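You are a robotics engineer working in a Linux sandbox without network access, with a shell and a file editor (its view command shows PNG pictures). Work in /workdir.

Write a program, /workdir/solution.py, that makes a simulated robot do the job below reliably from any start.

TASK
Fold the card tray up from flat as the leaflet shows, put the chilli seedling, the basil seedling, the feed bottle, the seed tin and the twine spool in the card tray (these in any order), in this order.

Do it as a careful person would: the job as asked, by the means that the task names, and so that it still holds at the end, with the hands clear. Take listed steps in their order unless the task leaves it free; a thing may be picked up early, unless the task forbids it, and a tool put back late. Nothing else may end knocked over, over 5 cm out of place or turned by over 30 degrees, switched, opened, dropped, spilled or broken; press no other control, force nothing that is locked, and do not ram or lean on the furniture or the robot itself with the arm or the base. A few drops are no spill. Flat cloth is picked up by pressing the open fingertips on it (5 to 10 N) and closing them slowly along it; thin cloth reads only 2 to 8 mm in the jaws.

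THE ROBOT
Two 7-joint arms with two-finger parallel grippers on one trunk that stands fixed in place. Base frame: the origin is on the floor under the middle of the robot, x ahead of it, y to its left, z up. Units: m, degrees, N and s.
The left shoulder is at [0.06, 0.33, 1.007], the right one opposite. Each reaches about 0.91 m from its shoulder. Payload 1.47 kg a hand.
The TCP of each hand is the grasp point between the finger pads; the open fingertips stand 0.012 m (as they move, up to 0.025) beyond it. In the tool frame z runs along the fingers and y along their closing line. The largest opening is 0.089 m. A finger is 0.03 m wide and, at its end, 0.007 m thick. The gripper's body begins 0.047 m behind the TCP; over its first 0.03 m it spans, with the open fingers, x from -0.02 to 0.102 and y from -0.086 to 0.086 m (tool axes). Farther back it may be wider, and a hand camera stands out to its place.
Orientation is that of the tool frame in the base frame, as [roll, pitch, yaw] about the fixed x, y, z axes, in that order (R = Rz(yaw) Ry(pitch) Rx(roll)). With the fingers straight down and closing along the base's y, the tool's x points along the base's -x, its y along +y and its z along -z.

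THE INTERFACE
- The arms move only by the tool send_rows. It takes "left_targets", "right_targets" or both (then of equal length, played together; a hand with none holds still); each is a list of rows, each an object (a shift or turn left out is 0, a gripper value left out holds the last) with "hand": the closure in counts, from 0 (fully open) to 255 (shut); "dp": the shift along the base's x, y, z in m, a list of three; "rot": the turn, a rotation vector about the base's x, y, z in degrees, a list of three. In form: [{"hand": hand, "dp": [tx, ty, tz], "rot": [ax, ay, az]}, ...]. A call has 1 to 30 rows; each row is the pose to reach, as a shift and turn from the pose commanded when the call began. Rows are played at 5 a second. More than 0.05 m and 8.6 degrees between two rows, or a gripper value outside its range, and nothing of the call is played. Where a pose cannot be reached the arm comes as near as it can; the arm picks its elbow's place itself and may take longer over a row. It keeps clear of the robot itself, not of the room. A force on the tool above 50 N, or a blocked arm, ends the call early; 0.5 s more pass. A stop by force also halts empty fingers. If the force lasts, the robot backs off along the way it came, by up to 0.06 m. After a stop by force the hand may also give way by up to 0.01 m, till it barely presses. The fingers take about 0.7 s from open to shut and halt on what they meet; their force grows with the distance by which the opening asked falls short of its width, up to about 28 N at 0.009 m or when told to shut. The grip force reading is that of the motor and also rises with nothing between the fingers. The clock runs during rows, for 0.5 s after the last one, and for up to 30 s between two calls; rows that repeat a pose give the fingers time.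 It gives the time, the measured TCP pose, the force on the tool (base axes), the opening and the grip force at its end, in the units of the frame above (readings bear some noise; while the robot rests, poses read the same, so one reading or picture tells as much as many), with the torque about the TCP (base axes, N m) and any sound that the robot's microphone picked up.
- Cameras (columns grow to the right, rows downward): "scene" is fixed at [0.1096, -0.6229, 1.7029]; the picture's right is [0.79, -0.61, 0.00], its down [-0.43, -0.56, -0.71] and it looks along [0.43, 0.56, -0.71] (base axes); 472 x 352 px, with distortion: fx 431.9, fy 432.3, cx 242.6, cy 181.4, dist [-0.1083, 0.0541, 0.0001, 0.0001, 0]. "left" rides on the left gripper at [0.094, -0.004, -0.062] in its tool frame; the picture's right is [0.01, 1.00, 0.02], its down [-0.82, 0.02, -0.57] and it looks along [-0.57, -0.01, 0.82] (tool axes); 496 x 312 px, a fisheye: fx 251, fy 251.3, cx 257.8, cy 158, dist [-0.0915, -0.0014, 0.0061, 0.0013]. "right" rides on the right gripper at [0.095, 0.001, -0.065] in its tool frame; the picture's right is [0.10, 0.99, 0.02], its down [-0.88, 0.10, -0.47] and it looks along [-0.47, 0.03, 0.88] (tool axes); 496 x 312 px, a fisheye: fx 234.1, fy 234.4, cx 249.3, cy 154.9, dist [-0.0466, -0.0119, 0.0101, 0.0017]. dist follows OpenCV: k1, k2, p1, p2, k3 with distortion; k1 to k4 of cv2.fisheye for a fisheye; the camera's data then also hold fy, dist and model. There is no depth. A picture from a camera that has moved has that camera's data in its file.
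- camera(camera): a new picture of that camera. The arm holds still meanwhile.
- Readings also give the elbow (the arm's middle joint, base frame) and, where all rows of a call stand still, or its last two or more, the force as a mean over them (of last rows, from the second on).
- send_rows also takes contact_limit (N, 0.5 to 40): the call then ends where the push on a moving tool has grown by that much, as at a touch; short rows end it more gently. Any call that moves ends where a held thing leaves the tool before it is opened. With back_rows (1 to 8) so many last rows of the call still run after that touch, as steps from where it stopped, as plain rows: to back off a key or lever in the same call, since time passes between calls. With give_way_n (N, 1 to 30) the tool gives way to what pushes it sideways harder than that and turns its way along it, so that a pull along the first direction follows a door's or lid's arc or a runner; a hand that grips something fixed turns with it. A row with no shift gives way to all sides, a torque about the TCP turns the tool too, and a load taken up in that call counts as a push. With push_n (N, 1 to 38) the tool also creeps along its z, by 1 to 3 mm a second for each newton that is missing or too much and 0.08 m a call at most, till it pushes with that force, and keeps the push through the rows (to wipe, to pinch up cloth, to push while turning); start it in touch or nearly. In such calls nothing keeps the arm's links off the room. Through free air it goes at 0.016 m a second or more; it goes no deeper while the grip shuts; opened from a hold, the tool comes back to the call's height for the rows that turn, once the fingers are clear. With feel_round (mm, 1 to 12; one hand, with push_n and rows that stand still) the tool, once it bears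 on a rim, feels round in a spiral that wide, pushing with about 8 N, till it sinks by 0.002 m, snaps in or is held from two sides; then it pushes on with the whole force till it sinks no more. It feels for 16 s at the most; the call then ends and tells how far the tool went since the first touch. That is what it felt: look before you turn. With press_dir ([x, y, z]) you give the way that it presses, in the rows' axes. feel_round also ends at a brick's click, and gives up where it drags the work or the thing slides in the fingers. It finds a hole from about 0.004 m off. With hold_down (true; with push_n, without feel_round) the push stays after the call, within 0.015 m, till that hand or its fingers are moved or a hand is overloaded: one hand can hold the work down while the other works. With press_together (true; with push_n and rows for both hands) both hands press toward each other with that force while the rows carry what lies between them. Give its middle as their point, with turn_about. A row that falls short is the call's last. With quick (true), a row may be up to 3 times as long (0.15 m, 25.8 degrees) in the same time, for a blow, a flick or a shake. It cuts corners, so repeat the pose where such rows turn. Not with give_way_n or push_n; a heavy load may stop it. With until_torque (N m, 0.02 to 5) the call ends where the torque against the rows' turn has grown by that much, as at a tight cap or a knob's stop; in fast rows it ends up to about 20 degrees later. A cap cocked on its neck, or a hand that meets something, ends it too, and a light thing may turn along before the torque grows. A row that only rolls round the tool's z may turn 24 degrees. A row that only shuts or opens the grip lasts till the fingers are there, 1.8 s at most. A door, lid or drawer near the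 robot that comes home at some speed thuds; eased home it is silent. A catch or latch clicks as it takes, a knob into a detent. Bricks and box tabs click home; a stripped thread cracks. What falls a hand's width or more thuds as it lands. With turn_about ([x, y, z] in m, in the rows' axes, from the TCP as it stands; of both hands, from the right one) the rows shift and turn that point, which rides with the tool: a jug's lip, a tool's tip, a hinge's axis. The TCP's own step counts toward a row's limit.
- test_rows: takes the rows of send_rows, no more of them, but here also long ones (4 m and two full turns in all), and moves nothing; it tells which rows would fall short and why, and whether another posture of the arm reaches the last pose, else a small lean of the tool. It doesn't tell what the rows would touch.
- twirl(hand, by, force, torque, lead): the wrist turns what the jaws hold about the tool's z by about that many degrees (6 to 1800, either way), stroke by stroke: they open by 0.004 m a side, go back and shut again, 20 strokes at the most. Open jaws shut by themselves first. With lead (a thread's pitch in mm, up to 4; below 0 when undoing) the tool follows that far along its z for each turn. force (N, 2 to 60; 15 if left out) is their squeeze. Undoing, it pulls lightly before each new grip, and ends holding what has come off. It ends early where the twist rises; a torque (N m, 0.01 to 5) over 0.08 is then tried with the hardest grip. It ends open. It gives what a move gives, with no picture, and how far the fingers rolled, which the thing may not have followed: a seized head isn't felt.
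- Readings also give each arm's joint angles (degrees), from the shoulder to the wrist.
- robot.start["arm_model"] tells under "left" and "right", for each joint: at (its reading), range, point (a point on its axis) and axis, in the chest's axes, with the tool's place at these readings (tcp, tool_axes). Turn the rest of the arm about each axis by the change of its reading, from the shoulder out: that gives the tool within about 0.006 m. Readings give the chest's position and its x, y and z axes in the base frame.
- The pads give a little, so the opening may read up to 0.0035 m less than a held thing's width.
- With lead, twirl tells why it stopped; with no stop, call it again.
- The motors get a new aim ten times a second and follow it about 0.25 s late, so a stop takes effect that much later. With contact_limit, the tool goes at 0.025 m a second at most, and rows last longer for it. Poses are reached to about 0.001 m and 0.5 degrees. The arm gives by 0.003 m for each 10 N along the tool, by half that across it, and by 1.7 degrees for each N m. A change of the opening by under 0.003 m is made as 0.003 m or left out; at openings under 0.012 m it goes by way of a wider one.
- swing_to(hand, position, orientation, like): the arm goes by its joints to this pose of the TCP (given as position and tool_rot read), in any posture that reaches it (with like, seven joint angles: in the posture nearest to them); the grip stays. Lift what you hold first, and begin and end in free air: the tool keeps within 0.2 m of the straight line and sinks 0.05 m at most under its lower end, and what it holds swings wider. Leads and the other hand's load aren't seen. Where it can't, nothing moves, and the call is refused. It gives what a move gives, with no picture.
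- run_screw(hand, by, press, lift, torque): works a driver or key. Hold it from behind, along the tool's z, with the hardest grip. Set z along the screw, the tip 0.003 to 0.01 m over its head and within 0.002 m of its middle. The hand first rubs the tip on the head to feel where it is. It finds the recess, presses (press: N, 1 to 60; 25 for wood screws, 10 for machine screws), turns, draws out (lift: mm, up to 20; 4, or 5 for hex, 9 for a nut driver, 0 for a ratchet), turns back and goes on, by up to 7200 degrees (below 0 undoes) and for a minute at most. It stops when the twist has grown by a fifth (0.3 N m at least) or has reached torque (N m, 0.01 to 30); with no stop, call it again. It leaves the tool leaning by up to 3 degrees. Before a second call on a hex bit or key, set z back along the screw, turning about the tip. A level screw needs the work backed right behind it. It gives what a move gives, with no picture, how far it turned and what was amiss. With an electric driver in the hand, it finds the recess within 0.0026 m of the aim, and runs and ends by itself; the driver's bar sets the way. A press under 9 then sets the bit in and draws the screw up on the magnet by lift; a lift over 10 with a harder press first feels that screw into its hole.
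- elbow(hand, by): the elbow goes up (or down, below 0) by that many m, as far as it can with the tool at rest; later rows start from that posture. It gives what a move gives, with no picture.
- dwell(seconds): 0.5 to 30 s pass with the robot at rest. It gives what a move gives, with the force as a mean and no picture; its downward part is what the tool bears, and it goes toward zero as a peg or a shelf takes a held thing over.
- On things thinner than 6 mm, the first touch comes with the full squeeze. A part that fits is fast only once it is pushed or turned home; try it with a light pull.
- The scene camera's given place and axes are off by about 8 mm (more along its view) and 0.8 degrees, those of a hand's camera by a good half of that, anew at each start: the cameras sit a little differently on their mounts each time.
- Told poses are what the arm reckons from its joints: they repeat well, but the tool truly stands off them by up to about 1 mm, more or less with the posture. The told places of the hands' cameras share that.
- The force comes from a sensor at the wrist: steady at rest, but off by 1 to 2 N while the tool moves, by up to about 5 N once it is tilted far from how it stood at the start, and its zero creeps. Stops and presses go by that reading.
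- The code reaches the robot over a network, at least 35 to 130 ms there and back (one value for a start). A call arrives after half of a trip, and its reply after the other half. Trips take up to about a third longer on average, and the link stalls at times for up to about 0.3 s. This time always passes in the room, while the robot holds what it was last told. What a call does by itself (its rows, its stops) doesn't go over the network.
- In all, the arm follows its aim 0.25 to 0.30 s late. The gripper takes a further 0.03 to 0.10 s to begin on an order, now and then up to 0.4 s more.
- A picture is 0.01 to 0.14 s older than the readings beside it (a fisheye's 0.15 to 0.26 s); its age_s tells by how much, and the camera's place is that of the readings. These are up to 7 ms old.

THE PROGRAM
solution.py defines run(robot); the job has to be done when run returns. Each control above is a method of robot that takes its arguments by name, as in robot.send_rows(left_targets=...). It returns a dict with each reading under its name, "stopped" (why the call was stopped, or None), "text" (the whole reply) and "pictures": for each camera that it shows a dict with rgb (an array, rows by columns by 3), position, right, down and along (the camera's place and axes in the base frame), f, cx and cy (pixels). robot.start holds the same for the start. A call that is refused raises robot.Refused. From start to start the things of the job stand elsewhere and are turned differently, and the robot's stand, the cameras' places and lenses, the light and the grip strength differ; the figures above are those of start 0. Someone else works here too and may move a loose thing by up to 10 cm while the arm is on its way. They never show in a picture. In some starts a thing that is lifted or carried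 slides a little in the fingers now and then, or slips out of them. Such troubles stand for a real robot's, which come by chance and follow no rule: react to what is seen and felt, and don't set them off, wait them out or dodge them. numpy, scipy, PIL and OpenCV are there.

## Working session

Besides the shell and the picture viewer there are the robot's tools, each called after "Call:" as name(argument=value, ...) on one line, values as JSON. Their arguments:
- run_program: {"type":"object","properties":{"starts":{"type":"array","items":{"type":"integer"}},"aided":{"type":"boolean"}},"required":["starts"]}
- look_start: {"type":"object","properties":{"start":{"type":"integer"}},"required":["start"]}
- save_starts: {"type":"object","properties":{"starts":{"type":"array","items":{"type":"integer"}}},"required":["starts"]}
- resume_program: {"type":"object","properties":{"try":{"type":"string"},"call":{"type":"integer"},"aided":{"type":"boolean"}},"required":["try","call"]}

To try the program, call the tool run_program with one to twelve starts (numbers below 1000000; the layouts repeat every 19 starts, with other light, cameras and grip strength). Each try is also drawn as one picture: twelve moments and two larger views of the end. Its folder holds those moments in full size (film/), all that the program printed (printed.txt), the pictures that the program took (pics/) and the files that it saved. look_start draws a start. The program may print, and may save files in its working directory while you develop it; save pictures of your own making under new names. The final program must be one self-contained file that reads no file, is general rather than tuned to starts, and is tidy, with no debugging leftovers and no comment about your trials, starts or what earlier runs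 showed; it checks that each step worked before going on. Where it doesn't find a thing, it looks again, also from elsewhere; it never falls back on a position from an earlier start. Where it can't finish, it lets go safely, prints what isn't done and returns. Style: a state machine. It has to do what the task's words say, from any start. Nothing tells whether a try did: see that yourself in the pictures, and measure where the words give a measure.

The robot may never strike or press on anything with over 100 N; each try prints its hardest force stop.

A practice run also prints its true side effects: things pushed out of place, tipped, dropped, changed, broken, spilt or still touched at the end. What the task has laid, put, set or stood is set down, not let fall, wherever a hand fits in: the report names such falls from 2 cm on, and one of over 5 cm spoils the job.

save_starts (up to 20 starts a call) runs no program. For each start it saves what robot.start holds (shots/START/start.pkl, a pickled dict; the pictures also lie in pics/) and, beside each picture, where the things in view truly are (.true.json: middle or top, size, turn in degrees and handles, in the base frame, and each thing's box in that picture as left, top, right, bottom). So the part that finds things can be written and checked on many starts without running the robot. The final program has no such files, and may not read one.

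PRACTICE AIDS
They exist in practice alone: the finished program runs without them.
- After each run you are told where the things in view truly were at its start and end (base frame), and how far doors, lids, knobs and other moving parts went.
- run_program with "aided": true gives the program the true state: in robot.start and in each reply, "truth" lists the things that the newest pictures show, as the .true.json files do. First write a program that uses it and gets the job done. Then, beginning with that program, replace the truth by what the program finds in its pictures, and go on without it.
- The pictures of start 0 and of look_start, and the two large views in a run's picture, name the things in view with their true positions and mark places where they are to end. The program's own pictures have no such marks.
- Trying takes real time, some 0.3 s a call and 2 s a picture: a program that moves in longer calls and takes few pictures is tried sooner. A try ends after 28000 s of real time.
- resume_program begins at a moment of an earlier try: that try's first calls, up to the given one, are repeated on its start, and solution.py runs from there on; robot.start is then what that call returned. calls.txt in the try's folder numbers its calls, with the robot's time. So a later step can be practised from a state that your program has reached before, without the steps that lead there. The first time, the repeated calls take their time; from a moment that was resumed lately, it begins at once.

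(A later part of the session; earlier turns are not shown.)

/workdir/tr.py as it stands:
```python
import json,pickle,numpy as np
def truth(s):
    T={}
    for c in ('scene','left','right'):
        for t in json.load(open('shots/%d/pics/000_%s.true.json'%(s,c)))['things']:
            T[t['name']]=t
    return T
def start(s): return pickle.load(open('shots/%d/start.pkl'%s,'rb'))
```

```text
truly, at the start (base frame, m): card tray middle [0.573, 0.201, 0.745], turned -127.0 degrees; chilli seedling middle [0.494, -0.121, 0.789], turned 0.0 degrees; card tray inside top [0.577, 0.198, 0.746], turned -127.0 degrees; basil seedling middle [0.51, -0.192, 0.789], turned -95.0 degrees; feed bottle middle [0.622, -0.137, 0.79], turned 142.0 degrees; seed tin middle [0.551, -0.135, 0.773], turned -85.0 degrees; twine spool middle [0.582, -0.218, 0.775], turned -76.0 degrees; parts board middle [0.553, -0.167, 0.748], turned -98.0 degrees; card tray right inner wall middle [0.448, 0.036, 0.745], turned to 0.0 degrees (shut 90.0, open 0.0); card tray right wall top middle [0.466, 0.06, 0.745], turned to 0.0 degrees (shut 90.0, open 0.0); card tray right back ear middle [0.565, 0.024, 0.745], turned to 0.0 degrees (shut 90.0, open 0.0); card tray right front ear middle [0.405, 0.145, 0.745], turned to 0.0 degrees (shut 90.0, open 0.0); card tray front wall middle [0.492, 0.262, 0.745], turned to 0.0 degrees (shut 90.0, open 0.0); card tray right outer wall middle [0.485, 0.085, 0.745], turned to 0.0 degrees (shut 90.0, open 0.0); card tray left front ear middle [0.582, 0.378, 0.745], turned to 0.0 degrees (shut 90.0, open 0.0); card tray back wall middle [0.654, 0.139, 0.745], turned to 0.0 degrees (shut 90.0, open 0.0)
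truly, at the end (base frame, m): card tray middle [0.506, 0.084, 0.745], turned -108.0 degrees; chilli seedling middle [0.485, 0.151, 0.783], turned -19.0 degrees; card tray inside top [0.51, 0.082, 0.746], turned -108.0 degrees; basil seedling middle [0.561, 0.127, 0.783], turned -16.0 degrees; feed bottle middle [0.507, 0.087, 0.784], turned -145.0 degrees; seed tin middle [0.45, 0.045, 0.768], turned -103.0 degrees; twine spool middle [0.529, 0.019, 0.769], turned -79.0 degrees; parts board middle [0.553, -0.167, 0.748], turned -98.0 degrees; card tray right wall top middle [0.472, -0.025, 0.801], turned to 86.7 degrees (shut 90.0, open 0.0); card tray right outer wall middle [0.471, -0.028, 0.773], turned to 89.5 degrees (shut 90.0, open 0.0); card tray right inner wall middle [0.473, -0.021, 0.774], turned to 92.6 degrees (shut 90.0, open 0.0); card tray left wall top middle [0.54, 0.192, 0.801], turned to 88.4 degrees (shut 90.0, open 0.0); card tray left outer wall middle [0.541, 0.195, 0.773], turned to 89.5 degrees (shut 90.0, open 0.0); card tray left inner wall middle [0.539, 0.189, 0.774], turned to 90.9 degrees (shut 90.0, open 0.0); seed cloth middle [0.681, -0.403, 0.768], its own corners [[0.588, -0.365, 0.757], [0.655, -0.406, 0.744], [0.769, -0.438, 0.744], [0.682, -0.362, 0.782]], 14% lying open; card tray back wall middle [0.576, 0.062, 0.773], turned to 89.4 degrees (shut 90.0, open 0.0)
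truly, parts that move: card tray right inner wall turns from 90 (shut) to 0 (open) degrees: 0 at the start, -5.4 to 109.6 on the way, 92.6 at the end; card tray right wall top turns from 90 (shut) to 0 (open) degrees: 0 at the start, 0 to 99.1 on the way, 86.7 at the end; card tray right back ear turns from 90 (shut) to 0 (open) degrees: 0 at the start, -71.2 to 167.1 on the way, 89.6 at the end; card tray right front ear turns from 90 (shut) to 0 (open) degrees: 0 at the start, -73.8 to 172 on the way, 89.6 at the end; card tray front wall turns from 90 (shut) to 0 (open) degrees: 0 at the start, 0 to 159.6 on the way, 89.4 at the end; card tray right outer wall turns from 90 (shut) to 0 (open) degrees: 0 at the start, 0 to 90.5 on the way, 89.5 at the end; card tray left front ear turns from 90 (shut) to 0 (open) degrees: 0 at the start, -73.8 to 172 on the way, 89.6 at the end; card tray back wall turns from 90 (shut) to 0 (open) degrees: 0 at the start, 0 to 158.8 on the way, 89.4 at the end

start 342013: the program ran to its end; ended at 1284 s after 649 calls; force stops 0; side effects: none; picture: runs/060_start342013/film.png
truly, at the start (base frame, m): card tray middle [0.363, 0.24, 0.74], turned -112.0 degrees; chilli seedling middle [0.363, -0.068, 0.783], turned 40.0 degrees; card tray inside top [0.367, 0.238, 0.742], turned -112.0 degrees; basil seedling middle [0.4, -0.149, 0.783], turned 53.0 degrees; feed bottle middle [0.537, -0.066, 0.785], turned -114.0 degrees; seed tin middle [0.442, -0.082, 0.767], turned 41.0 degrees; twine spool middle [0.495, -0.152, 0.77], turned -29.0 degrees; parts board middle [0.448, -0.109, 0.743], turned -88.0 degrees; card tray left outer wall middle [0.418, 0.372, 0.74], turned to 0.0 degrees (shut 90.0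, open 0.0); card tray left back ear middle [0.507, 0.335, 0.74], turned to 0.0 degrees (shut 90.0, open 0.0); card tray left wall top middle [0.43, 0.401, 0.74], turned to 0.0 degrees (shut 90.0, open 0.0); card tray back wall middle [0.454, 0.203, 0.74], turned to 0.0 degrees (shut 90.0, open 0.0); card tray left inner wall middle [0.441, 0.429, 0.74], turned to 0.0 degrees (shut 90.0, open 0.0); card tray left front ear middle [0.328, 0.409, 0.74], turned to 0.0 degrees (shut 90.0, open 0.0); card tray front wall middle [0.273, 0.278, 0.74], turned to 0.0 degrees (shut 90.0, open 0.0); seed cloth middle [0.645, -0.301, 0.763], its own corners [[0.544, -0.288, 0.753], [0.62, -0.312, 0.74], [0.738, -0.313, 0.74], [0.635, -0.262, 0.777]], 14% lying open
truly, at the end (base frame, m): card tray middle [0.419, 0.132, 0.74], turned -89.0 degrees; chilli seedling middle [0.455, 0.186, 0.778], turned 51.0 degrees; card tray inside top [0.423, 0.132, 0.742], turned -89.0 degrees; basil seedling middle [0.381, 0.186, 0.778], turned 55.0 degrees; feed bottle middle [0.419, 0.134, 0.78], turned -23.0 degrees; seed tin middle [0.381, 0.077, 0.762], turned -29.0 degrees; twine spool middle [0.457, 0.079, 0.765], turned -32.0 degrees; parts board middle [0.448, -0.109, 0.743], turned -88.0 degrees; card tray left wall top middle [0.417, 0.243, 0.796], turned to 87.9 degrees (shut 90.0, open 0.0); card tray right wall top middle [0.421, 0.02, 0.796], turned to 87.8 degrees (shut 90.0, open 0.0); card tray left outer wall middle [0.417, 0.247, 0.768], turned to 89.5 degrees (shut 90.0, open 0.0); card tray right outer wall middle [0.421, 0.017, 0.768], turned to 89.5 degrees (shut 90.0, open 0.0); card tray left back ear middle [0.456, 0.244, 0.767], turned to 89.6 degrees (shut 90.0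, open 0.0); card tray left inner wall middle [0.417, 0.239, 0.769], turned to 91.4 degrees (shut 90.0, open 0.0); seed cloth middle [0.645, -0.301, 0.763], its own corners [[0.544, -0.288, 0.753], [0.62, -0.312, 0.74], [0.738, -0.313, 0.74], [0.635, -0.262, 0.777]], 14% lying open; card tray right inner wall middle [0.421, 0.024, 0.769], turned to 91.5 degrees (shut 90.0, open 0.0)
truly, parts that move: card tray left outer wall turns from 90 (shut) to 0 (open) degrees: 0 at the start, 0 to 89.8 on the way, 89.5 at the end; card tray left back ear turns from 90 (shut) to 0 (open) degrees: 0 at the start, -73.6 to 172 on the way, 89.6 at the end; card tray left wall top turns from 90 (shut) to 0 (open) degrees: 0 at the start, -0.1 to 98.4 on the way, 87.9 at the end; card tray back wall turns from 90 (shut) to 0 (open) degrees: 0 at the start, 0 to 159.5 on the way, 89.4 at the end; card tray left inner wall turns from 90 (shut) to 0 (open) degrees: 0 at the start, -6.2 to 107.7 on the way, 91.4 at the end; card tray left front ear turns from 90 (shut) to 0 (open) degrees: 0 at the start, -77.3 to 172 on the way, 89.6 at the end; card tray front wall turns from 90 (shut) to 0 (open) degrees: 0 at the start, 0 to 160.6 on the way, 89.4 at the end; card tray right outer wall turns from 90 (shut) to 0 (open) degrees: 0 at the start, 0 to 90.5 on the way, 89.5 at the end

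start 361016: the program ran to its end; ended at 1131 s after 580 calls; force stops 0; side effects: none; picture: runs/060_start361016/film.png
truly, at the start (base frame, m): card tray middle [0.466, 0.203, 0.731], turned -103.0 degrees; chilli seedling middle [0.361, -0.097, 0.773], turned -74.0 degrees; card tray inside top [0.47, 0.202, 0.733], turned -103.0 degrees; basil seedling middle [0.378, -0.192, 0.773], turned -31.0 degrees; feed bottle middle [0.517, -0.126, 0.775], turned -171.0 degrees; seed tin middle [0.433, -0.112, 0.757], turned -39.0 degrees; twine spool middle [0.466, -0.192, 0.762], turned 137.0 degrees; card tray left outer wall middle [0.495, 0.327, 0.731], turned to 0.0 degrees (shut 90.0, open 0.0); card tray front wall middle [0.376, 0.224, 0.731], turned to 0.0 degrees (shut 90.0, open 0.0); card tray back wall middle [0.557, 0.181, 0.731], turned to 0.0 degrees (shut 90.0, open 0.0); card tray left wall top middle [0.503, 0.357, 0.731], turned to 0.0 degrees (shut 90.0, open 0.0); card tray left front ear middle [0.406, 0.345, 0.731], turned to 0.0 degrees (shut 90.0, open 0.0); card tray left back ear middle [0.584, 0.303, 0.731], turned to 0.0 degrees (shut 90.0, open 0.0); card tray left inner wall middle [0.51, 0.387, 0.731], turned to 0.0 degrees (shut 90.0, open 0.0); card tray right outer wall middle [0.437, 0.079, 0.731], turned to 0.0 degrees (shut 90.0, open 0.0); card tray right front ear middle [0.348, 0.102, 0.731], turned to 0.0 degrees (shut 90.0, open 0.0)
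truly, at the end (base frame, m): card tray middle [0.435, 0.087, 0.731], turned -104.0 degrees; chilli seedling middle [0.476, 0.125, 0.768], turned -54.0 degrees; card tray inside top [0.438, 0.086, 0.733], turned -104.0 degrees; basil seedling middle [0.413, 0.141, 0.768], turned -47.0 degrees; feed bottle middle [0.435, 0.091, 0.77], turned -95.0 degrees; seed tin middle [0.455, 0.034, 0.752], turned -63.0 degrees; twine spool middle [0.392, 0.049, 0.757], turned 123.0 degrees; parts board middle [0.432, -0.151, 0.734], turned -98.0 degrees; card tray right wall top middle [0.412, -0.006, 0.787], turned to 88.0 degrees (shut 90.0, open 0.0); card tray right outer wall middle [0.411, -0.01, 0.76], turned to 89.5 degrees (shut 90.0, open 0.0); card tray right inner wall middle [0.413, -0.003, 0.76], turned to 91.3 degrees (shut 90.0, open 0.0); seed cloth middle [0.603, -0.394, 0.754], its own corners [[0.508, -0.359, 0.744], [0.577, -0.399, 0.731], [0.692, -0.426, 0.731], [0.602, -0.353, 0.768]], 14% lying open; card tray left wall top middle [0.458, 0.181, 0.787], turned to 90.1 degrees (shut 90.0, open 0.0); card tray left outer wall middle [0.458, 0.184, 0.76], turned to 89.5 degrees (shut 90.0, open 0.0); card tray back wall middle [0.498, 0.072, 0.759], turned to 89.4 degrees (shut 90.0, open 0.0); card tray left inner wall middle [0.457, 0.177, 0.76], turned to 89.2 degrees (shut 90.0, open 0.0)
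truly, parts that move: card tray left outer wall turns from 90 (shut) to 0 (open) degrees: 0 at the start, 0 to 89.8 on the way, 89.5 at the end; card tray front wall turns from 90 (shut) to 0 (open) degrees: 0 at the start, 0 to 159.9 on the way, 89.4 at the end; card tray back wall turns from 90 (shut) to 0 (open) degrees: 0 at the start, 0 to 159.1 on the way, 89.4 at the end; card tray left wall top turns from 90 (shut) to 0 (open) degrees: 0 at the start, 0 to 98.5 on the way, 90.1 at the end; card tray left front ear turns from 90 (shut) to 0 (open) degrees: 0 at the start, -74.7 to 172 on the way, 89.6 at the end; card tray left back ear turns from 90 (shut) to 0 (open) degrees: 0 at the start, -72.3 to 171.5 on the way, 89.6 at the end; card tray left inner wall turns from 90 (shut) to 0 (open) degrees: 0 at the start, -3.6 to 107.7 on the way, 89.2 at the end; card tray right outer wall turns from 90 (shut) to 0 (open) degrees: 0 at the start, 0 to 90.5 on the way, 89.5 at the end
```

```bash
cd /workdir; dev/odd 060
```

```text
== 060_start114007 lift_flap(1,) x2 lock_end(1,) x2 
== 060_start133008 lift_flap(1,) x2 
== 060_start19000 find_things(1,) x5 pick(1,) x5 
      4 While picking a thing up: the seedling is no longer where it was
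== 060_start209014 
== 060_start228015 
== 060_start247017 lift_flap(1,) x6 
      1 Gave up while lifting an inner wall.
      1 Not done: the tray is not fully folded.
      1 Not done: 1 x seed tin not seen standing in the tray.
      1 Not done: 1 x feed bottle not seen standing in the tray.
      1 Not done: 2 x seedling not seen standing in the tray.
      1 Not done: 1 x twine spool not seen standing in the tray.
== 060_start266018 lift_flap(1,) x2 swivel() x2 
== 060_start285003 lift_flap(-1,) x2 lift_flap(1,) x3 swivel() x2 
== 060_start304004 find_things(4,) x6 lift_flap(1,) x2 pick(4,) x6 
      6 While picking a thing up: the feed bottle is no longer where it was
      1 Gave up while finding the things.
      1 Not done: 1 x feed bottle not seen standing in the tray.
== 060_start323009 find_things(1,) x3 lift_flap(-1,) x2 lock_end(-1,) x2 pick(1,) x3 
      1 While picking a thing up: the seedling is not in the jaws
      1 While picking a thing up: the seedling is no longer where it was
== 060_start342013 find_things(1,) x2 lift_flap(1,) x3 pick(1,) x2 swivel() x2 
      1 While picking a thing up: the seedling is no longer where it was
== 060_start361016 lift_flap(-1,) x2 
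```

```bash
cd /workdir && cat dev/S.py; cat src/30_view.py
```

```text
import sys,glob; sys.path[:0]=['/workdir','/workdir/dev']
for f in sorted(glob.glob('/workdir/src/[0-8]*.py')): exec(compile(open(f).read(),f,'exec'))
import tr,pickle,time
np.set_printoptions(precision=4,suppress=True,linewidth=200)
def mkview(pic,reply,hand,mount=None):
    v=View(pic,np.zeros(6) if mount is None else mount)
    for h in HANDS:
        pos=np.array(reply[h+'_position']); rot=Rotation.from_euler('xyz',reply[h+'_tool_rot'],degrees=True).as_matrix()
        for b in hand_boxes(reply[h+'_width'])[:4 if h==hand else None]: v.hide(pos+b@rot.T)
    return v
def overlay(v,t,k=1):
    im=cv2.resize((v.rgb*(0.6+0.4*v.clear[...,None])).astype('u1'),None,fx=k,fy=k,interpolation=cv2.INTER_CUBIC)
    for c in t.faces(v.eye()):
        p=np.concatenate(np.linspace(c,np.roll(c,-1,0),6,endpoint=False,axis=1))
        cv2.polylines(im,[np.round(((v.project(p)+.5)*k-.5)*16).astype('i4')],True,(0,0,255),1,cv2.LINE_AA,4)
    return im
def mont(ims,cols,out='/workdir/v/o.png'):
    ims=list(ims)
    while len(ims)%cols: ims.append(ims[0]*0)
    cv2.imwrite(out,np.vstack([np.hstack(ims[i:i+cols]) for i in range(0,len(ims),cols)])[...,::-1])
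def load(run,n,mounts=None):
    d=pickle.load(open('/workdir/runs/%s/p%03d.pkl'%(run,n),'rb'))
    v=mkview(d['pic'],d['reply'],d['cam'],None if mounts is None else mounts[d['cam']]); v.T={t['name']:t for t in d['truth'] or []}; v.cam=d['cam']; v.n=n; v.reply=d['reply']
    return v
def pics(run): return sorted(int(f[-7:-4]) for f in glob.glob('/workdir/runs/%s/p[0-9][0-9][0-9].pkl'%run))
def truetray(T,h):
    c=T['card tray']; t=Tray(c['foot_top_z'][0]); t.values.update(x=c['centre'][0],y=c['centre'][1],yaw=c['yaw']+90,length=c['size'][0],width=c['size'][1],height=h); return t
def state(run,n):
    vals,M=pickle.load(open('/workdir/runs/%s/s%03d.pkl'%(run,n),'rb')); t=Tray(0); t.values.update(vals); return load(run,n,M),t
# ---------------------------------------------------------------- pictures

CARD_WARMTH = 0.5  # by how much log(red / blue) of the card exceeds that of the grey table
MAP_STEP = 0.004


def box(xs, ys, zs):
    return np.array([[x, y, z] for x in xs for y in ys for z in zs])


def hand_boxes(width):
    """The two fingers, the gripper with its camera and the wrist, as boxes in the tool frame."""
    tip, parts = tip_length(width), []
    for side in BOTH:
        parts.append(box((-0.016, 0.016), side * (width / 2 + np.array([-0.001, 0.012])), (tip - 0.045, tip + 0.001)))
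        parts.append(box((-0.021, 0.021), side * (width / 2 + np.array([-0.004, 0.04])), (-0.09, tip - 0.04)))
    return parts + [box((-0.045, 0.045), (-0.06, 0.06), (-0.33, -0.047)), box((0, 0.125), (-0.05, 0.05), (-0.11, -0.047))]


class View:
    """A picture of a hand's camera. The mount holds that camera's shift (m) and turn (rad) on its bracket."""

    def __init__(self, picture, mount):
        self.picture, self.mount = picture, mount
        self.rgb = picture["rgb"].astype(np.float32)
        self.logs = np.log(cv2.GaussianBlur(self.rgb, (0, 0), 0.7) + 6)
        self.shape = self.rgb.shape[:2]
        rows, columns = np.indices(self.shape)
        self.clear = (np.hypot(columns - picture["cx"], rows - picture["cy"]) < 0.47 * self.shape[1]).astype(np.uint8)
        self.clear[:2] = self.clear[-2:] = 0
        self.exposure = math.log(self.rgb[self.clear > 0].mean() + 6)

    def eye(self):
        return self.picture["position"] + self.mount[:3] @ self.axes()

    def axes(self):
        return np.array([self.picture[name] for name in ("right", "down", "along")])

    def project(self, points):
        """Column and row of points in the base frame."""
        c, k = self.picture, self.picture["dist"]
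        seen = (points - self.eye()) @ self.axes().T
        seen = seen + np.cross(self.mount[3:], seen)
        off = np.hypot(seen[..., 0], seen[..., 1]) + 1e-9
        angle = np.minimum(np.arctan2(off, seen[..., 2]), 1.5)
        if c.get("model") == "fisheye":
            radius = angle * np.polyval([*k[::-1], 1], angle ** 2)
        else:
            radius = np.minimum(np.tan(angle), 1.3)
            radius = radius * np.polyval([k[4], k[1], k[0], 1], radius ** 2)
        return seen[..., :2] * (radius / off)[..., None] * [c["f"], c["fy"]] + [c["cx"], c["cy"]]

    def draw(self, shapes):
        """The pixels that some flat outlines cover."""
        return np.minimum(self.paint(shapes), 1)

    def paint(self, shapes):
        """For each pixel, the number of the last outline that covers it."""
        numbers = np.zeros(self.shape, np.uint8)
        for number, corners in enumerate(shapes, 1):
            points = np.concatenate(np.linspace(corners, np.roll(corners, -1, 0), 6, endpoint=False, axis=1))
            cv2.fillPoly(numbers, [np.round(self.project(points) * 16).astype(np.int32)], number, shift=4)
        return numbers

    def hide(self, corners):
        """Leave out the pixels behind a box."""
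        if ((corners - self.eye()) @ self.axes()[2]).max() > 0:
            hull = cv2.convexHull(np.round(self.project(corners)).astype(np.int32))
            cv2.fillConvexPoly(self.clear, hull, 0)
            cv2.polylines(self.clear, [hull], True, 0, 12)

    def card(self, tray):
        """The pixels that show the tray."""
        return (self.draw(tray.faces(self.eye())) & self.clear) > 0

    def card_warmth(self, tray):
        """The warmth that the card has in this picture."""
        warmth = (self.logs[..., 0] - self.logs[..., 2])[self.card(tray)]
        return np.percentile(warmth, 55) if len(warmth) > 300 else CARD_WARMTH


def sample(image, pixels):
    pixels = pixels.astype(np.float32)
    return cv2.remap(image.astype(np.float32, copy=False), pixels[..., 0], pixels[..., 1], cv2.INTER_LINEAR)


def level_grid(centre, reach, step):
    """Points of a level square: rows along x, columns along y."""
    offsets = np.arange(-round(reach / step), round(reach / step) + 1) * step
    return centre + offsets[:, None, None] * X + offsets[None, :, None] * Y


def search_tray(view, tray, reach, turns, scales=(1.0,)):
    """Move the tray to where its outline suits the warm colours in a view best; gives the match, up to 1."""
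    half = round(0.3 / MAP_STEP)
    grid = level_grid(tray.at(), reach + half * MAP_STEP, MAP_STEP)
    pixels, eye = view.project(grid), view.eye()
    clear = (sample(view.clear, pixels) > 0.99).astype(np.float32)
    logs = sample(view.logs, pixels)
    if clear.sum() < 1000:
        return 0.0
    logs -= np.median(logs[clear > 0], axis=0)
    warm = (logs[..., 0] - logs[..., 2] + 0.5 * np.minimum(logs[..., 1] + 0.3, 0)).clip(-0.6, 0.6) * clear
    start, best = dict(tray.values), (0.0, {})

    def summed(image, template):
        return cv2.matchTemplate(image, template, cv2.TM_CCORR)

    for by, scale in itertools.product(turns, scales):
        trial = {"yaw": start["yaw"] + by, **{key: start[key] * scale for key in SIZE}}
        tray.values.update(trial)
        inside = np.zeros((2 * half + 1, 2 * half + 1), np.float32)
        for face in tray.faces(eye):
            cast = eye + (face - eye) * ((tray["z"] - eye[2]) / (face[:, 2] - eye[2]))[:, None] - tray.at()
            cv2.fillPoly(inside, [np.round(cast[:, 1::-1] / MAP_STEP + half).astype(np.int32)], 1)
        around = cv2.dilate(inside, np.ones((11, 11))) - inside
        inside -= 0.9 * cv2.erode(inside, np.ones((11, 11)))
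        n_in, n_out = summed(clear, inside) + 1, summed(clear, around) + 1
        mean_in, mean_out = summed(warm, inside) / n_in, summed(warm, around) / n_out
        spread = np.sqrt(np.maximum(summed(warm ** 2, inside) / n_in - mean_in ** 2, 0))
        match = (mean_in - mean_out - spread) / CARD_WARMTH * np.minimum(1, np.minimum(n_in, n_out) / (0.35 * around.sum()))
        row, column = np.unravel_index(match.argmax(), match.shape)
        if match[row, column] > best[0]:
            best = match[row, column], dict(zip("xy", grid[row + half, column + half]), **trial)
    tray.values.update({**start, **best[1]})
    return best[0]


def find_edges(view, tray, reach):
    """Where the card ends near the tray's outline, within some pixels.

    Gives the outline's points (as weights on the faces' corners), their normals in the picture,
    the pixels found, and how many points were looked at.
    """
    faces = tray.faces(view.eye())
    corners, mask = np.concatenate(faces), view.draw(faces)
    pairs = [(first + i, first + (i + 1) % len(face))
             for first, face in zip(np.cumsum([0] + [len(f) for f in faces]), faces) for i in range(len(face))]
    weights, tangents, one = [], [], np.eye(len(corners))
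    for i, j in pairs:
        length = np.linalg.norm(corners[j] - corners[i])
        for part in np.arange(0.005, length - 0.004, 0.004) / length:
            weights.append(one[i] * (1 - part) + one[j] * part)
            tangents.append((corners[j] - corners[i]) * 0.001 / length)
    weights = np.array(weights)
    pixels = view.project(weights @ corners)
    normals = (view.project(weights @ corners + tangents) - pixels)[:, ::-1] * [1, -1]
    normals /= np.linalg.norm(normals, axis=1, keepdims=True) + 1e-9

    def across(image, offsets):
        return sample(image, pixels[:, None] + normals[:, None] * np.array(offsets)[:, None])

    normals *= np.where(across(mask, [2.5]) > 0.5, -1, 1)
    offsets = np.arange(-reach - 3, reach + 3.1, 0.5)
    looked = ((across(mask, [2.5, 4, 6]).max(1) < 0.1) & (across(mask, [-2, -4]).min(1) > 0.9)
              & (across(view.clear, offsets).min(1) > 0.99))
    warmth = view.card_warmth(tray)
    colours = across(view.rgb, offsets)
    card = colours[..., 0] - math.exp(warmth - CARD_WARMTH) * colours[..., 2]
    fall = -ndimage.gaussian_filter1d(card, 2, axis=1, order=1)
    k, rows = fall[:, 6:-6].argmax(1) + 6, np.arange(len(fall))
    before, peak, after = (fall[rows, k + d] for d in (-1, 0, 1))
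    found = offsets[k] + 0.25 * (after - before) / np.maximum(2 * peak - before - after, 1e-3)
    logs = np.log(colours + 6)
    inner, outer = ((logs[..., 0] - logs[..., 2] - warmth)[rows, k + d] for d in (-6, 6))
    good = looked & (peak >= np.maximum(before, after)) & (inner > -0.25) & (inner - outer > 0.18)
    return weights[good], normals[good], (pixels + normals * found[:, None])[good], looked.sum()


def fit_tray(views, tray, free, mounts=(), reaches=(10, 5, 3)):
    """Fit some of the tray's values, and cameras' mounts, to its outline; gives the share of it that fits."""
    spreads = np.array([0.02 if key in ("x", "y", "z") + SIZE else 10.0 for key in free]
                       + ([0.004] * 3 + [0.008] * 3) * len(mounts))
    expected = np.r_[[tray[key] for key in free], np.zeros(6 * len(mounts))]
    guess = (np.concatenate([[tray[key] for key in free], *mounts]) - expected) / spreads

    def misses(scaled, edges):
        values = expected + scaled * spreads
        tray.values.update(zip(free, values))
        for mount, part in zip(mounts, values[len(free):].reshape(-1, 6)):
            mount[:] = part
        return np.concatenate([((view.project(weights @ np.concatenate(tray.faces(view.eye()))) - found) * normals).sum(1)
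                               for view, (weights, normals, found, _) in zip(views, edges)])

    for reach in reaches:
        edges = [find_edges(view, tray, reach) for view in views]
        for _ in range(2):
            miss = misses(guess, edges)
            jac = np.column_stack([(misses(guess + nudge, edges) - miss) * 1e3 for nudge in np.eye(len(guess)) / 1e3])
            move = np.zeros(len(guess))
            for width in (1, 0.5, 0.25, 0.2, 0.2):
                trust = jac.T / (1 + ((miss + jac @ move) / (width * reach)) ** 2)
                move = -np.linalg.solve(trust @ jac + 2 * np.eye(len(guess)), trust @ miss + 2 * guess)
            guess = guess + move
    return (np.abs(misses(guess, edges)) < 1.5).sum() / max(40, sum(found[3] for found in edges))


def choose_shape(views, tray, shapes):
    """Give the tray those of some sets of crease angles that suit the card's colour and edges best."""
    scores = np.zeros(len(shapes))
    for view in views:
        eye = view.eye()
        card = np.clip((view.logs[..., 0] - view.logs[..., 2] - view.card_warmth(tray)) / 0.15 + 1.5, -1, 1) * view.clear
        edges = []
        for order in ((0, 1), (1, 0)):
            slope = cv2.dilate((cv2.Sobel(view.logs, cv2.CV_32F, *order) ** 2).sum(2) / 64, np.ones((3, 3)))
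            edges.append((slope / (slope + 0.04 ** 2) - 0.45) * view.clear)
        for i, shape in enumerate(shapes):
            tray.values.update(shape)
            numbers = view.paint(sorted(tray.faces(eye), key=lambda face: (
                face[:, 2].max() > tray["z"] + 0.01, -np.linalg.norm(face.mean(0) - eye))))
            drawn = edges[0][1:][numbers[1:] != numbers[:-1]].sum() + edges[1][:, 1:][numbers[:, 1:] != numbers[:, :-1]].sum()
            scores[i] += card[numbers > 0].sum() + 8 * drawn
    tray.values.update(shapes[scores.argmax()])


def find_mat(views, tray):
    """The middle of the front edge of the green mat under the blank, and the mat's turn."""
    grid = level_grid(tray.at(), 0.42, MAP_STEP)
    green, seen, card = (np.zeros(grid.shape[:2]) for _ in range(3))
    for view in views:
        pixels, tint = view.project(grid), view.logs @ np.float32([-0.7, 1, -0.3])
        clear = sample(view.clear, pixels) > 0.99
        green += clear * (sample(tint, pixels) - np.median(tint[view.card(tray)]))
        seen += clear
        card += sample(view.draw(tray.faces(view.eye())), pixels)
    green /= np.maximum(seen, 1)
    rim = ndimage.binary_dilation(card > 0.5, iterations=5) & (card < 0.5) & (seen > 0)
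    patches, _ = ndimage.label(ndimage.binary_opening(green > np.percentile(green[rim], 80) - 0.08, np.ones((4, 4))))
    points = grid[np.isin(patches, patches[rim]) & (patches > 0)]
    if not 0.02 < len(points) * MAP_STEP ** 2 < 0.2:
        raise Trouble("the mat is not to be seen")
    yaw = (cv2.minAreaRect(points[:, :2].astype(np.float32))[2] + 45) % 90 - 45
    local = points @ turn(Z, yaw)
    return turn(Z, yaw) @ [local[:, 0].min(), (local[:, 1].min() + local[:, 1].max()) / 2, tray["z"]], yaw
```

```bash
cd /workdir && grep -hE "lift_flap" runs/060*/log.txt | sed -E 's/^\[[0-9]*\] [0-9]*s lift_flap//; s/ e[-0-9.,]* / /' | tr '\n' ';'; echo; grep -E "lift_flap|hold" runs/060_start247017/log.txt | tail -8;  grep -E "pick|find_th" runs/060_start304004/log.txt | tail -4; grep -E "pick|find_th" runs/060_start19000/log.txt | sed -n 4,8p
```

```text
(-1,) rwt=16 s0.98;(1,) lwt=0(10) s0.95;(1,) lwt=16 s0.96;(-1,) rwt=16 rbe=95 s0.98;(1,) lwt=0(10) s0.90;(1,) lwt=16 s0.92;(-1,) rwt=16 s0.95;(1,) lwt=16 lfe=95 s0.97;(-1,) rwt=16 s0.99;(1,) lwt=16 s0.96;(-1,) rwt=16 s0.94;(1,) lwt=11 s0.94;(-1,) rwt=11 s0.93;(1,) lwt=0(11) s0.88;(1,) fw=93 lwt=6(17) s0.85;(1,) s0.80;(1,) s0.92;(1,) s0.93;(1,) s0.91;(-1,) rwt=16 s0.98;(1,) lwt=6(14) s0.93;(1,) lwt=11(19) s0.90;(-1,) rwt=6(13) s0.87;(-1,) rwt=16(22) s0.94;(1,) lwt=6(13) s0.96;(1,) lwt=6(21) s0.87;(1,) lwt=16(25) s0.87;(-1,) rwt=21 s0.97;(1,) lwt=6(11) s0.94;(1,) lwt=16 s0.93;(-1,) rwt=6 s0.92;(-1,) rwt=16 s0.95;(1,) lwt=16 s0.98;(-1,) rwt=11 s0.93;(1,) lwt=0(7) s0.94;(1,) lwt=6(14) s0.93;(1,) lwt=16 s0.94;(-1,) rwt=6 rbe=95 s0.92;(-1,) rwt=16 rbe=90 s0.97;(1,) lwt=11 s0.92;
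[210] 489s lift_flap(-1,) e2.0,-1.0,0.0 rwt=11 s0.93
[266] 590s hold(-1,0) e1.2,1.9,-0.1 bw=90 lbe=95 s0.83
[275] 624s lift_flap(1,) e0.4,2.0,0.0 lwt=0(11) s0.88
[293] 656s lift_flap(1,) e0.8,1.7,0.2 fw=93 lwt=6(17) s0.85
[310] 675s lift_flap(1,) e0.6,1.7,0.2 s0.80
[320] 693s lift_flap(1,) e0.9,1.6,0.2 s0.92
[329] 710s lift_flap(1,) e0.7,1.3,0.1 s0.93
[338] 728s lift_flap(1,) e0.1,0.9,-0.0 s0.91
While picking a thing up: the feed bottle is no longer where it was
[653] 1340s find_things(4,) tin1.00 ool1.00 ing1.00 ing1.00 tle0.78
[671] 1351s pick(4,) seedling w0.0507 0.1N
While picking a thing up: the feed bottle is no longer where it was
[383] 835s find_things(1,) ool1.00 tin0.85 tle0.73 ing0.45 ing0.43
[401] 847s pick(1,) twine spool w0.0531 0.0N
While picking a thing up: the seedling is no longer where it was
[405] 881s find_things(1,) ool1.00 tin0.84 tle0.74 ing0.45 ing0.44
[423] 893s pick(1,) twine spool w0.0531 0.1N
```

```bash
cd /workdir && cat dev/t17.py; cd dev; python3 t17.py 060_start247017 275 293 347
```

```text
from t14 import *
exec(open('dev/j.py').read().split('_last={}')[0])
run=sys.argv[1]; M=mounts(run); ims=[]
for n in map(int,sys.argv[2:]):
    v=load(run,n,M); s=pickle.load(open('runs/%s/j%03d.pkl'%(run,n),'rb')); t=Tray(0); t.values.update(s['tray'])
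    a=overlay(v,t,2); T=v.T
    if 'card tray' in T: t.values.update(x=T['card tray']['centre'][0],y=T['card tray']['centre'][1])
    for k in t.values:
        if isinstance(k,tuple) and truekey(k) in T: t[k]=T[truekey(k)]['now']
    ims+=[a[:,150:850],overlay(v,t,2)[:,150:850]]
mont(ims,2)Traceback (most recent call last):
  File "/workdir/dev/t17.py", line 2, in <module>
    exec(open('dev/j.py').read().split('_last={}')[0])
         ~~~~^^^^^^^^^^^^
FileNotFoundError: [Errno 2] No such file or directory: 'dev/j.py'
```

View /workdir/v/o.png

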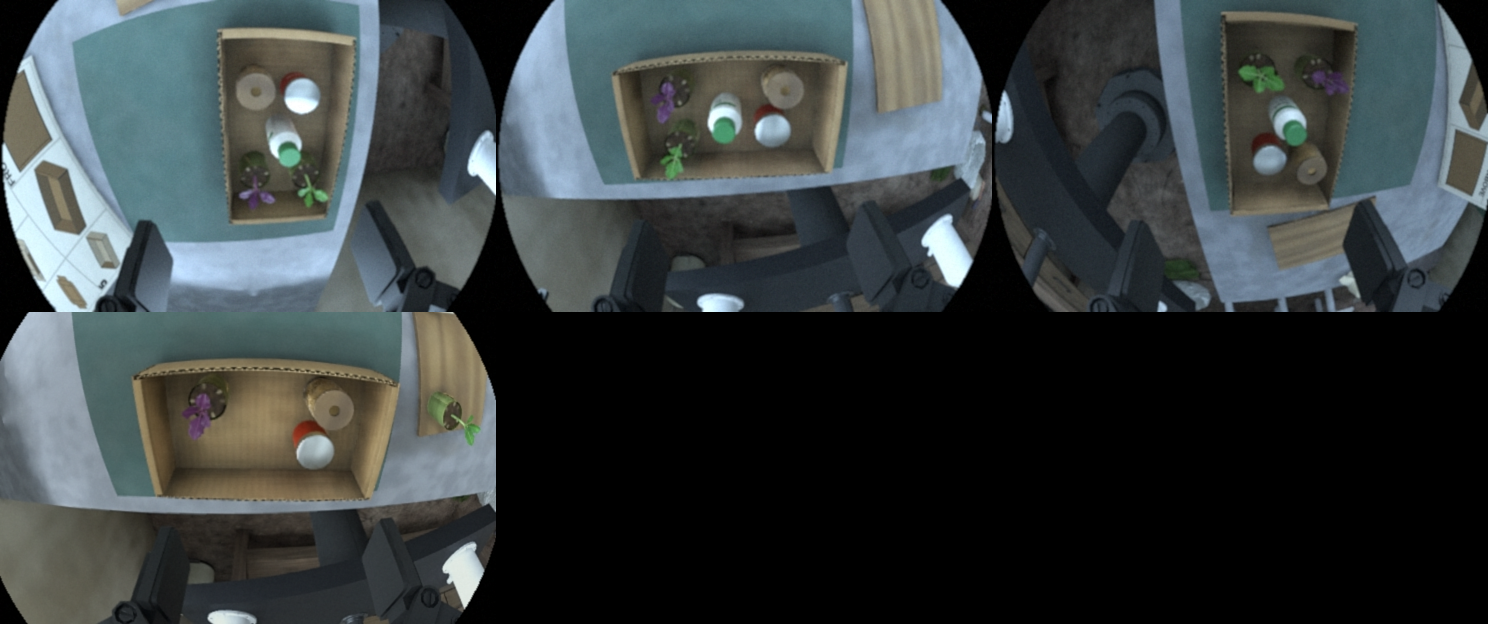

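```bash
cd /workdir && head -20 dev/t14.py; python3 dev/t17.py 060_start247017 338; grep measure runs/060*/log.txt | cut -d' ' -f1,4-12 | cut -c15-
```

```text
import S
from S import *
def mounts(run):
    f=sorted(glob.glob('/workdir/runs/%s/j*.pkl'%run))[-1]; return {k:np.array(v) for k,v in pickle.load(open(f,'rb'))['mounts'].items()}
NAMES={'chilli seedling':SEEDLING,'basil seedling':SEEDLING,'feed bottle':BOTTLE,'seed tin':TIN,'twine spool':SPOOL}
if __name__=='__main__':
  for run,ns in (('036_start16',(453,456,459)),('036_start16',(409,412,415)),('036_start16',(316,319,322)),('033_start3',(481,484,487)),('033_start3',(390,393,396))):
    M=mounts(run); vs=[load(run,n,M) for n in ns]; T={}
    for v in vs: T.update(v.T)
    print(run,ns)
    for name,k in NAMES.items():
        if name not in T: continue
        t=T[name]; top=np.r_[t['centre'][:2],t['foot_top_z'][0]+k.top*t['size'][2]/k.height]
        g=level_grid(top,0.04,FINE_STEP); c=np.linalg.norm(g-top,axis=2)
        m=np.array([top_matches(vs,k,g+dz*Z,k.radius*np.linspace(.86,1.1,7)) for dz in(-.003,0,.003)])[...,c<0.005]
        cols=np.concatenate([((sample(v.logs,v.project(g))-v.exposure)@TINTS)[c<0.8*k.radius] for v in vs])
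        lk=np.exp(-0.5*(((cols-k.colour)/[0.35,0.22,0.2])**2).sum(1)).mean()*2.5
        print('  %-16s size %s m%.2f r%d like %.2f'%(name,t['size'],m.max(),m.max((0,2)).argmax(),lk),np.percentile(cols,[25,50,75],axis=0).T.round(2).tolist())
114007/log.txt:[5] e0.2,-0.8,-0.3 LWh [0.2308 0.134  0.0557] [0.231, 0.134] mat
114007/log.txt: right ['stopped in row 2 (right hand): the held
133008/log.txt:[5] e-0.3,-0.5,0.4 LWh [0.2109 0.1459 0.0559] [0.211, 0.145] mat [0.325
133008/log.txt: right ['stopped in row 6 (right hand): the held
19000/log.txt:[5] e0.3,0.3,0.3 LWh [0.2328 0.1294 0.0552] [0.232, 0.129] mat [0.4635
19000/log.txt: right ['stopped in row 1 (right hand): the held
19000/log.txt: right ['stopped in row 1 (right hand): the held
209014/log.txt:[5] e1.0,-0.7,0.3 LWh [0.2287 0.1278 0.0533] [0.228, 0.127] mat [0.265
228015/log.txt:[5] e-0.3,-0.5,0.1 LWh [0.2045 0.1444 0.0547] [0.204, 0.144] mat [0.3929
228015/log.txt: right ['stopped in row 5 (right hand): the held
247017/log.txt:[5] e0.3,-0.5,-0.1 LWh [0.2371 0.1469 0.0544] [0.237, 0.146] mat [0.3766
247017/log.txt: right ['stopped in row 6 (right hand): the held
266018/log.txt:[5] e0.3,-0.3,0.7 LWh [0.2115 0.1347 0.0572] [0.212, 0.135] mat [0.3739
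266018/log.txt: right ['heard: click, click', 'stopped in row 1 (right
266018/log.txt: right ['stopped in row 1 (right hand): the held
285003/log.txt:[5] e-0.7,-0.2,0.0 LWh [0.2227 0.1314 0.0528] [0.223, 0.131] mat [0.2659
304004/log.txt:[5] e0.3,0.1,0.2 LWh [0.2187 0.1209 0.0514] [0.218, 0.12] mat [0.2398
304004/log.txt: right ['stopped in row 4 (right hand): the held
323009/log.txt:[5] e0.8,0.6,-0.5 LWh [0.2329 0.1469 0.0562] [0.233, 0.147] mat [0.4075
323009/log.txt: right ['heard: thud', 'stopped in row 1 (right hand):
323009/log.txt: right ['stopped in row 1 (right hand): the held
342013/log.txt:[5] e0.3,-0.5,-0.5 LWh [0.2299 0.1401 0.0561] [0.229, 0.14] mat [0.2369
361016/log.txt:[5] e0.1,-1.0,-0.5 LWh [0.1989 0.13   0.0557] [0.199, 0.13]
361016/log.txt: right ['stopped in row 1 (right hand): the held
```

View /workdir/v/o.png

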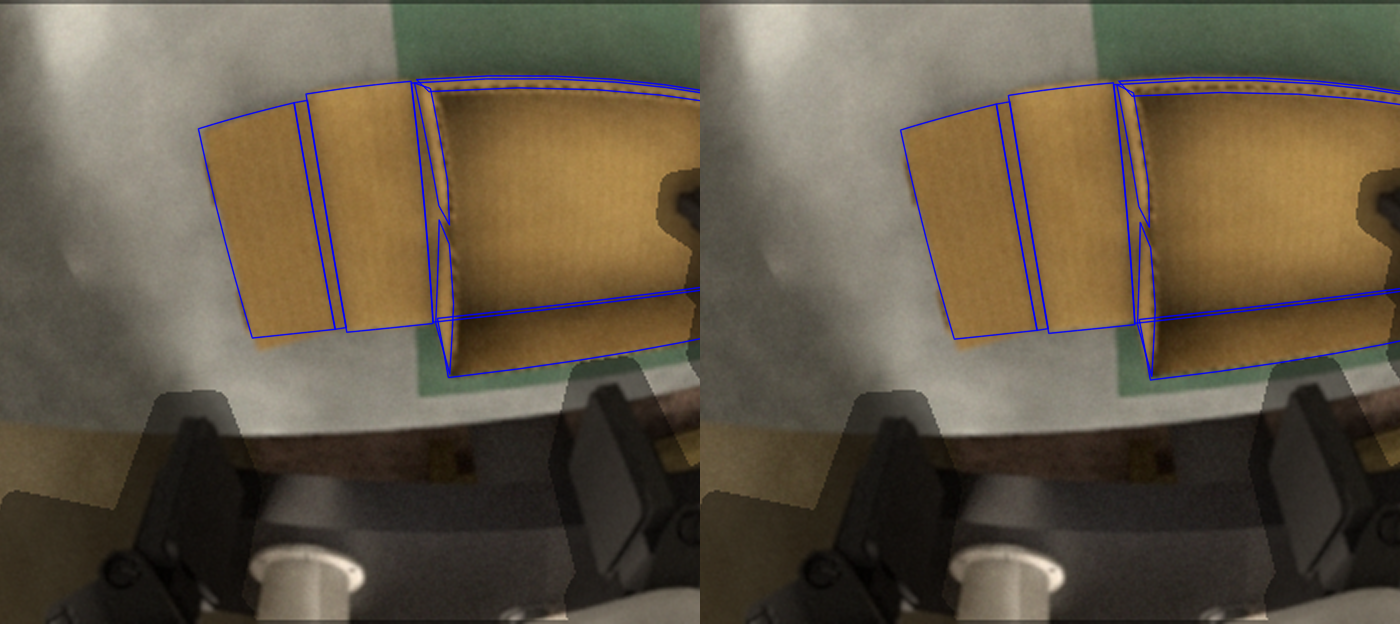

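```bash
cd /workdir && dev/rl 060_start247017 276 292 | sed -E 's/bw=.*fw=[0-9]* //; s/riw.*//' | cut -c1-110; n=$(grep -m1 "lift_flap(1" runs/060_start342013/log.txt | sed -E 's/\[([0-9]*).*/\1/'); dev/rl 060_start342013 $((n+9)) $((n+17)) | sed -E 's/bw=.*fw=[0-9]* //; s/riw.*//'| cut -c1-110;  n=$(grep -m1 "lift_flap(1" runs/060_start209014/log.txt | sed -E 's/\[([0-9]*).*/\1/'); dev/rl 060_start209014 $((n+9)) $((n+17)) | sed -E 's/bw=.*fw=[0-9]* //; s/riw.*//'| cut -c1-110
```

```text
276 left t=594.3 z0.7411 F[1.4, -0.2, 0.3] w0.0 g20.3 | 
277 left t=596.0 z0.7362 F[1.7, -0.3, 0.2] w0.0 g20.2 | 
278 left t=598.1 z0.7361 F[0.4, 2.9, 4.5] w0.0 g19.9 | 
279 left t=599.9 z0.7361 F[0.0, 9.5, 2.5] w0.0 g20.3 | 
280 left t=601.8 z0.7566 F[-0.7, 9.1, 1.7] w0.0 g20.6 | liw=10 lwt=10 
281 dwell right t=603.4 z0.7411 F[-0.8, -1.5, 28.1] w0.0 g18.8 | liw=10 lwt=10 
282 left t=605.3 z0.7457 F[-0.5, 8.3, 0.9] w0.0 g20.6 | liw=5 lwt=5 
283 left t=607.5 z0.743 F[1.4, -0.2, 0.2] w0.0 g20.2 | 
284 left t=609.3 z0.7365 F[1.4, -0.2, 0.5] w0.0 g20.6 | 
285 left t=611.3 z0.736 F[0.5, 2.3, 4.6] w0.0 g20.2 | 
286 left t=613.2 z0.736 F[-0.8, 10.7, 5.0] w0.0 g20.8 | 
287 left t=615.0 z0.7564 F[-0.4, 7.9, 1.5] w0.0 g20.2 | liw=8 low=4 lwt=9 
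288 left t=616.9 z0.7775 F[0.3, 5.9, 2.7] w0.0 g19.9 | liw=15 low=5 lwt=25 
289 left t=618.8 z0.782 F[1.8, 3.8, 2.1] w0.0 g19.8 | liw=15 low=4 lwt=34 
290 left t=620.4 z0.8116 F[1.4, -0.4, 0.3] w0.0 g20.0 | low=4 lwt=11 
291 left t=623.1 p[0.4827 0.3012 0.917 ] F[1.7, -0.1, 0.2] w0.0887 g0.1 | low=4 lwt=11 
292 dwell right t=624.2 z0.7411 F[-1.0, -1.3, 28.0] w0.0 g19.4 | low=4 lwt=11 
312 left t=656.4 z0.7384 F[-0.3, 1.6, 1.0] w0.0 g20.9 | 
313 left t=658.4 z0.7385 F[-0.8, 3.8, 3.3] w0.0 g20.8 | 
314 left t=660.0 z0.7384 F[-1.6, 8.6, 4.9] w0.0 g20.1 | 
315 left t=661.8 z0.7597 F[-1.3, 8.7, 1.9] w0.0 g20.5 | liw=8 lwt=8 
316 left t=663.6 z0.7808 F[-2.1, 7.8, 2.9] w0.0 g20.8 | liw=15 lwt=19 
317 left t=665.5 z0.7855 F[-0.9, 6.6, 2.8] w0.0 g20.7 | liw=15 lwt=28 
318 left t=667.1 z0.8152 F[-0.5, 1.5, 0.9] w0.0 g21.1 | lwt=7 
319 left t=669.7 p[0.423  0.3618 0.9182] F[-0.5, 1.5, 0.6] w0.0888 g0.1 | lwt=7 
320 dwell right t=670.8 z0.7441 F[-0.2, -0.2, 27.9] w0.0 g22.8 | lwt=7 
295 left t=617.5 z0.7389 F[0.1, -0.6, -0.2] w0.0 g20.4 | 
296 left t=619.5 z0.7388 F[-1.3, 4.3, 5.3] w0.0 g20.8 | 
297 left t=621.1 z0.7388 F[-2.3, 10.4, 5.6] w0.0 g20.2 | 
298 left t=622.9 z0.7585 F[1.0, 7.9, 1.2] w0.0 g20.6 | liw=10 lwt=10 
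299 left t=624.7 z0.7784 F[0.5, 5.2, 2.0] w0.0 g20.3 | liw=15 lwt=28 
300 left t=626.5 z0.7824 F[1.0, 3.6, 2.0] w0.0 g20.6 | liw=15 lwt=37 
301 left t=629.0 z0.8117 F[-0.3, -0.6, -0.3] w0.0 g20.6 | lwt=13 
302 left t=630.8 p[0.4563 0.344  0.9177] F[0.1, -0.1, -0.4] w0.0888 g0.1 | lwt=13 
303 dwell right t=631.8 z0.7444 F[0.6, -0.5, 27.8] w0.0 g20.9 | lwt=13 
```

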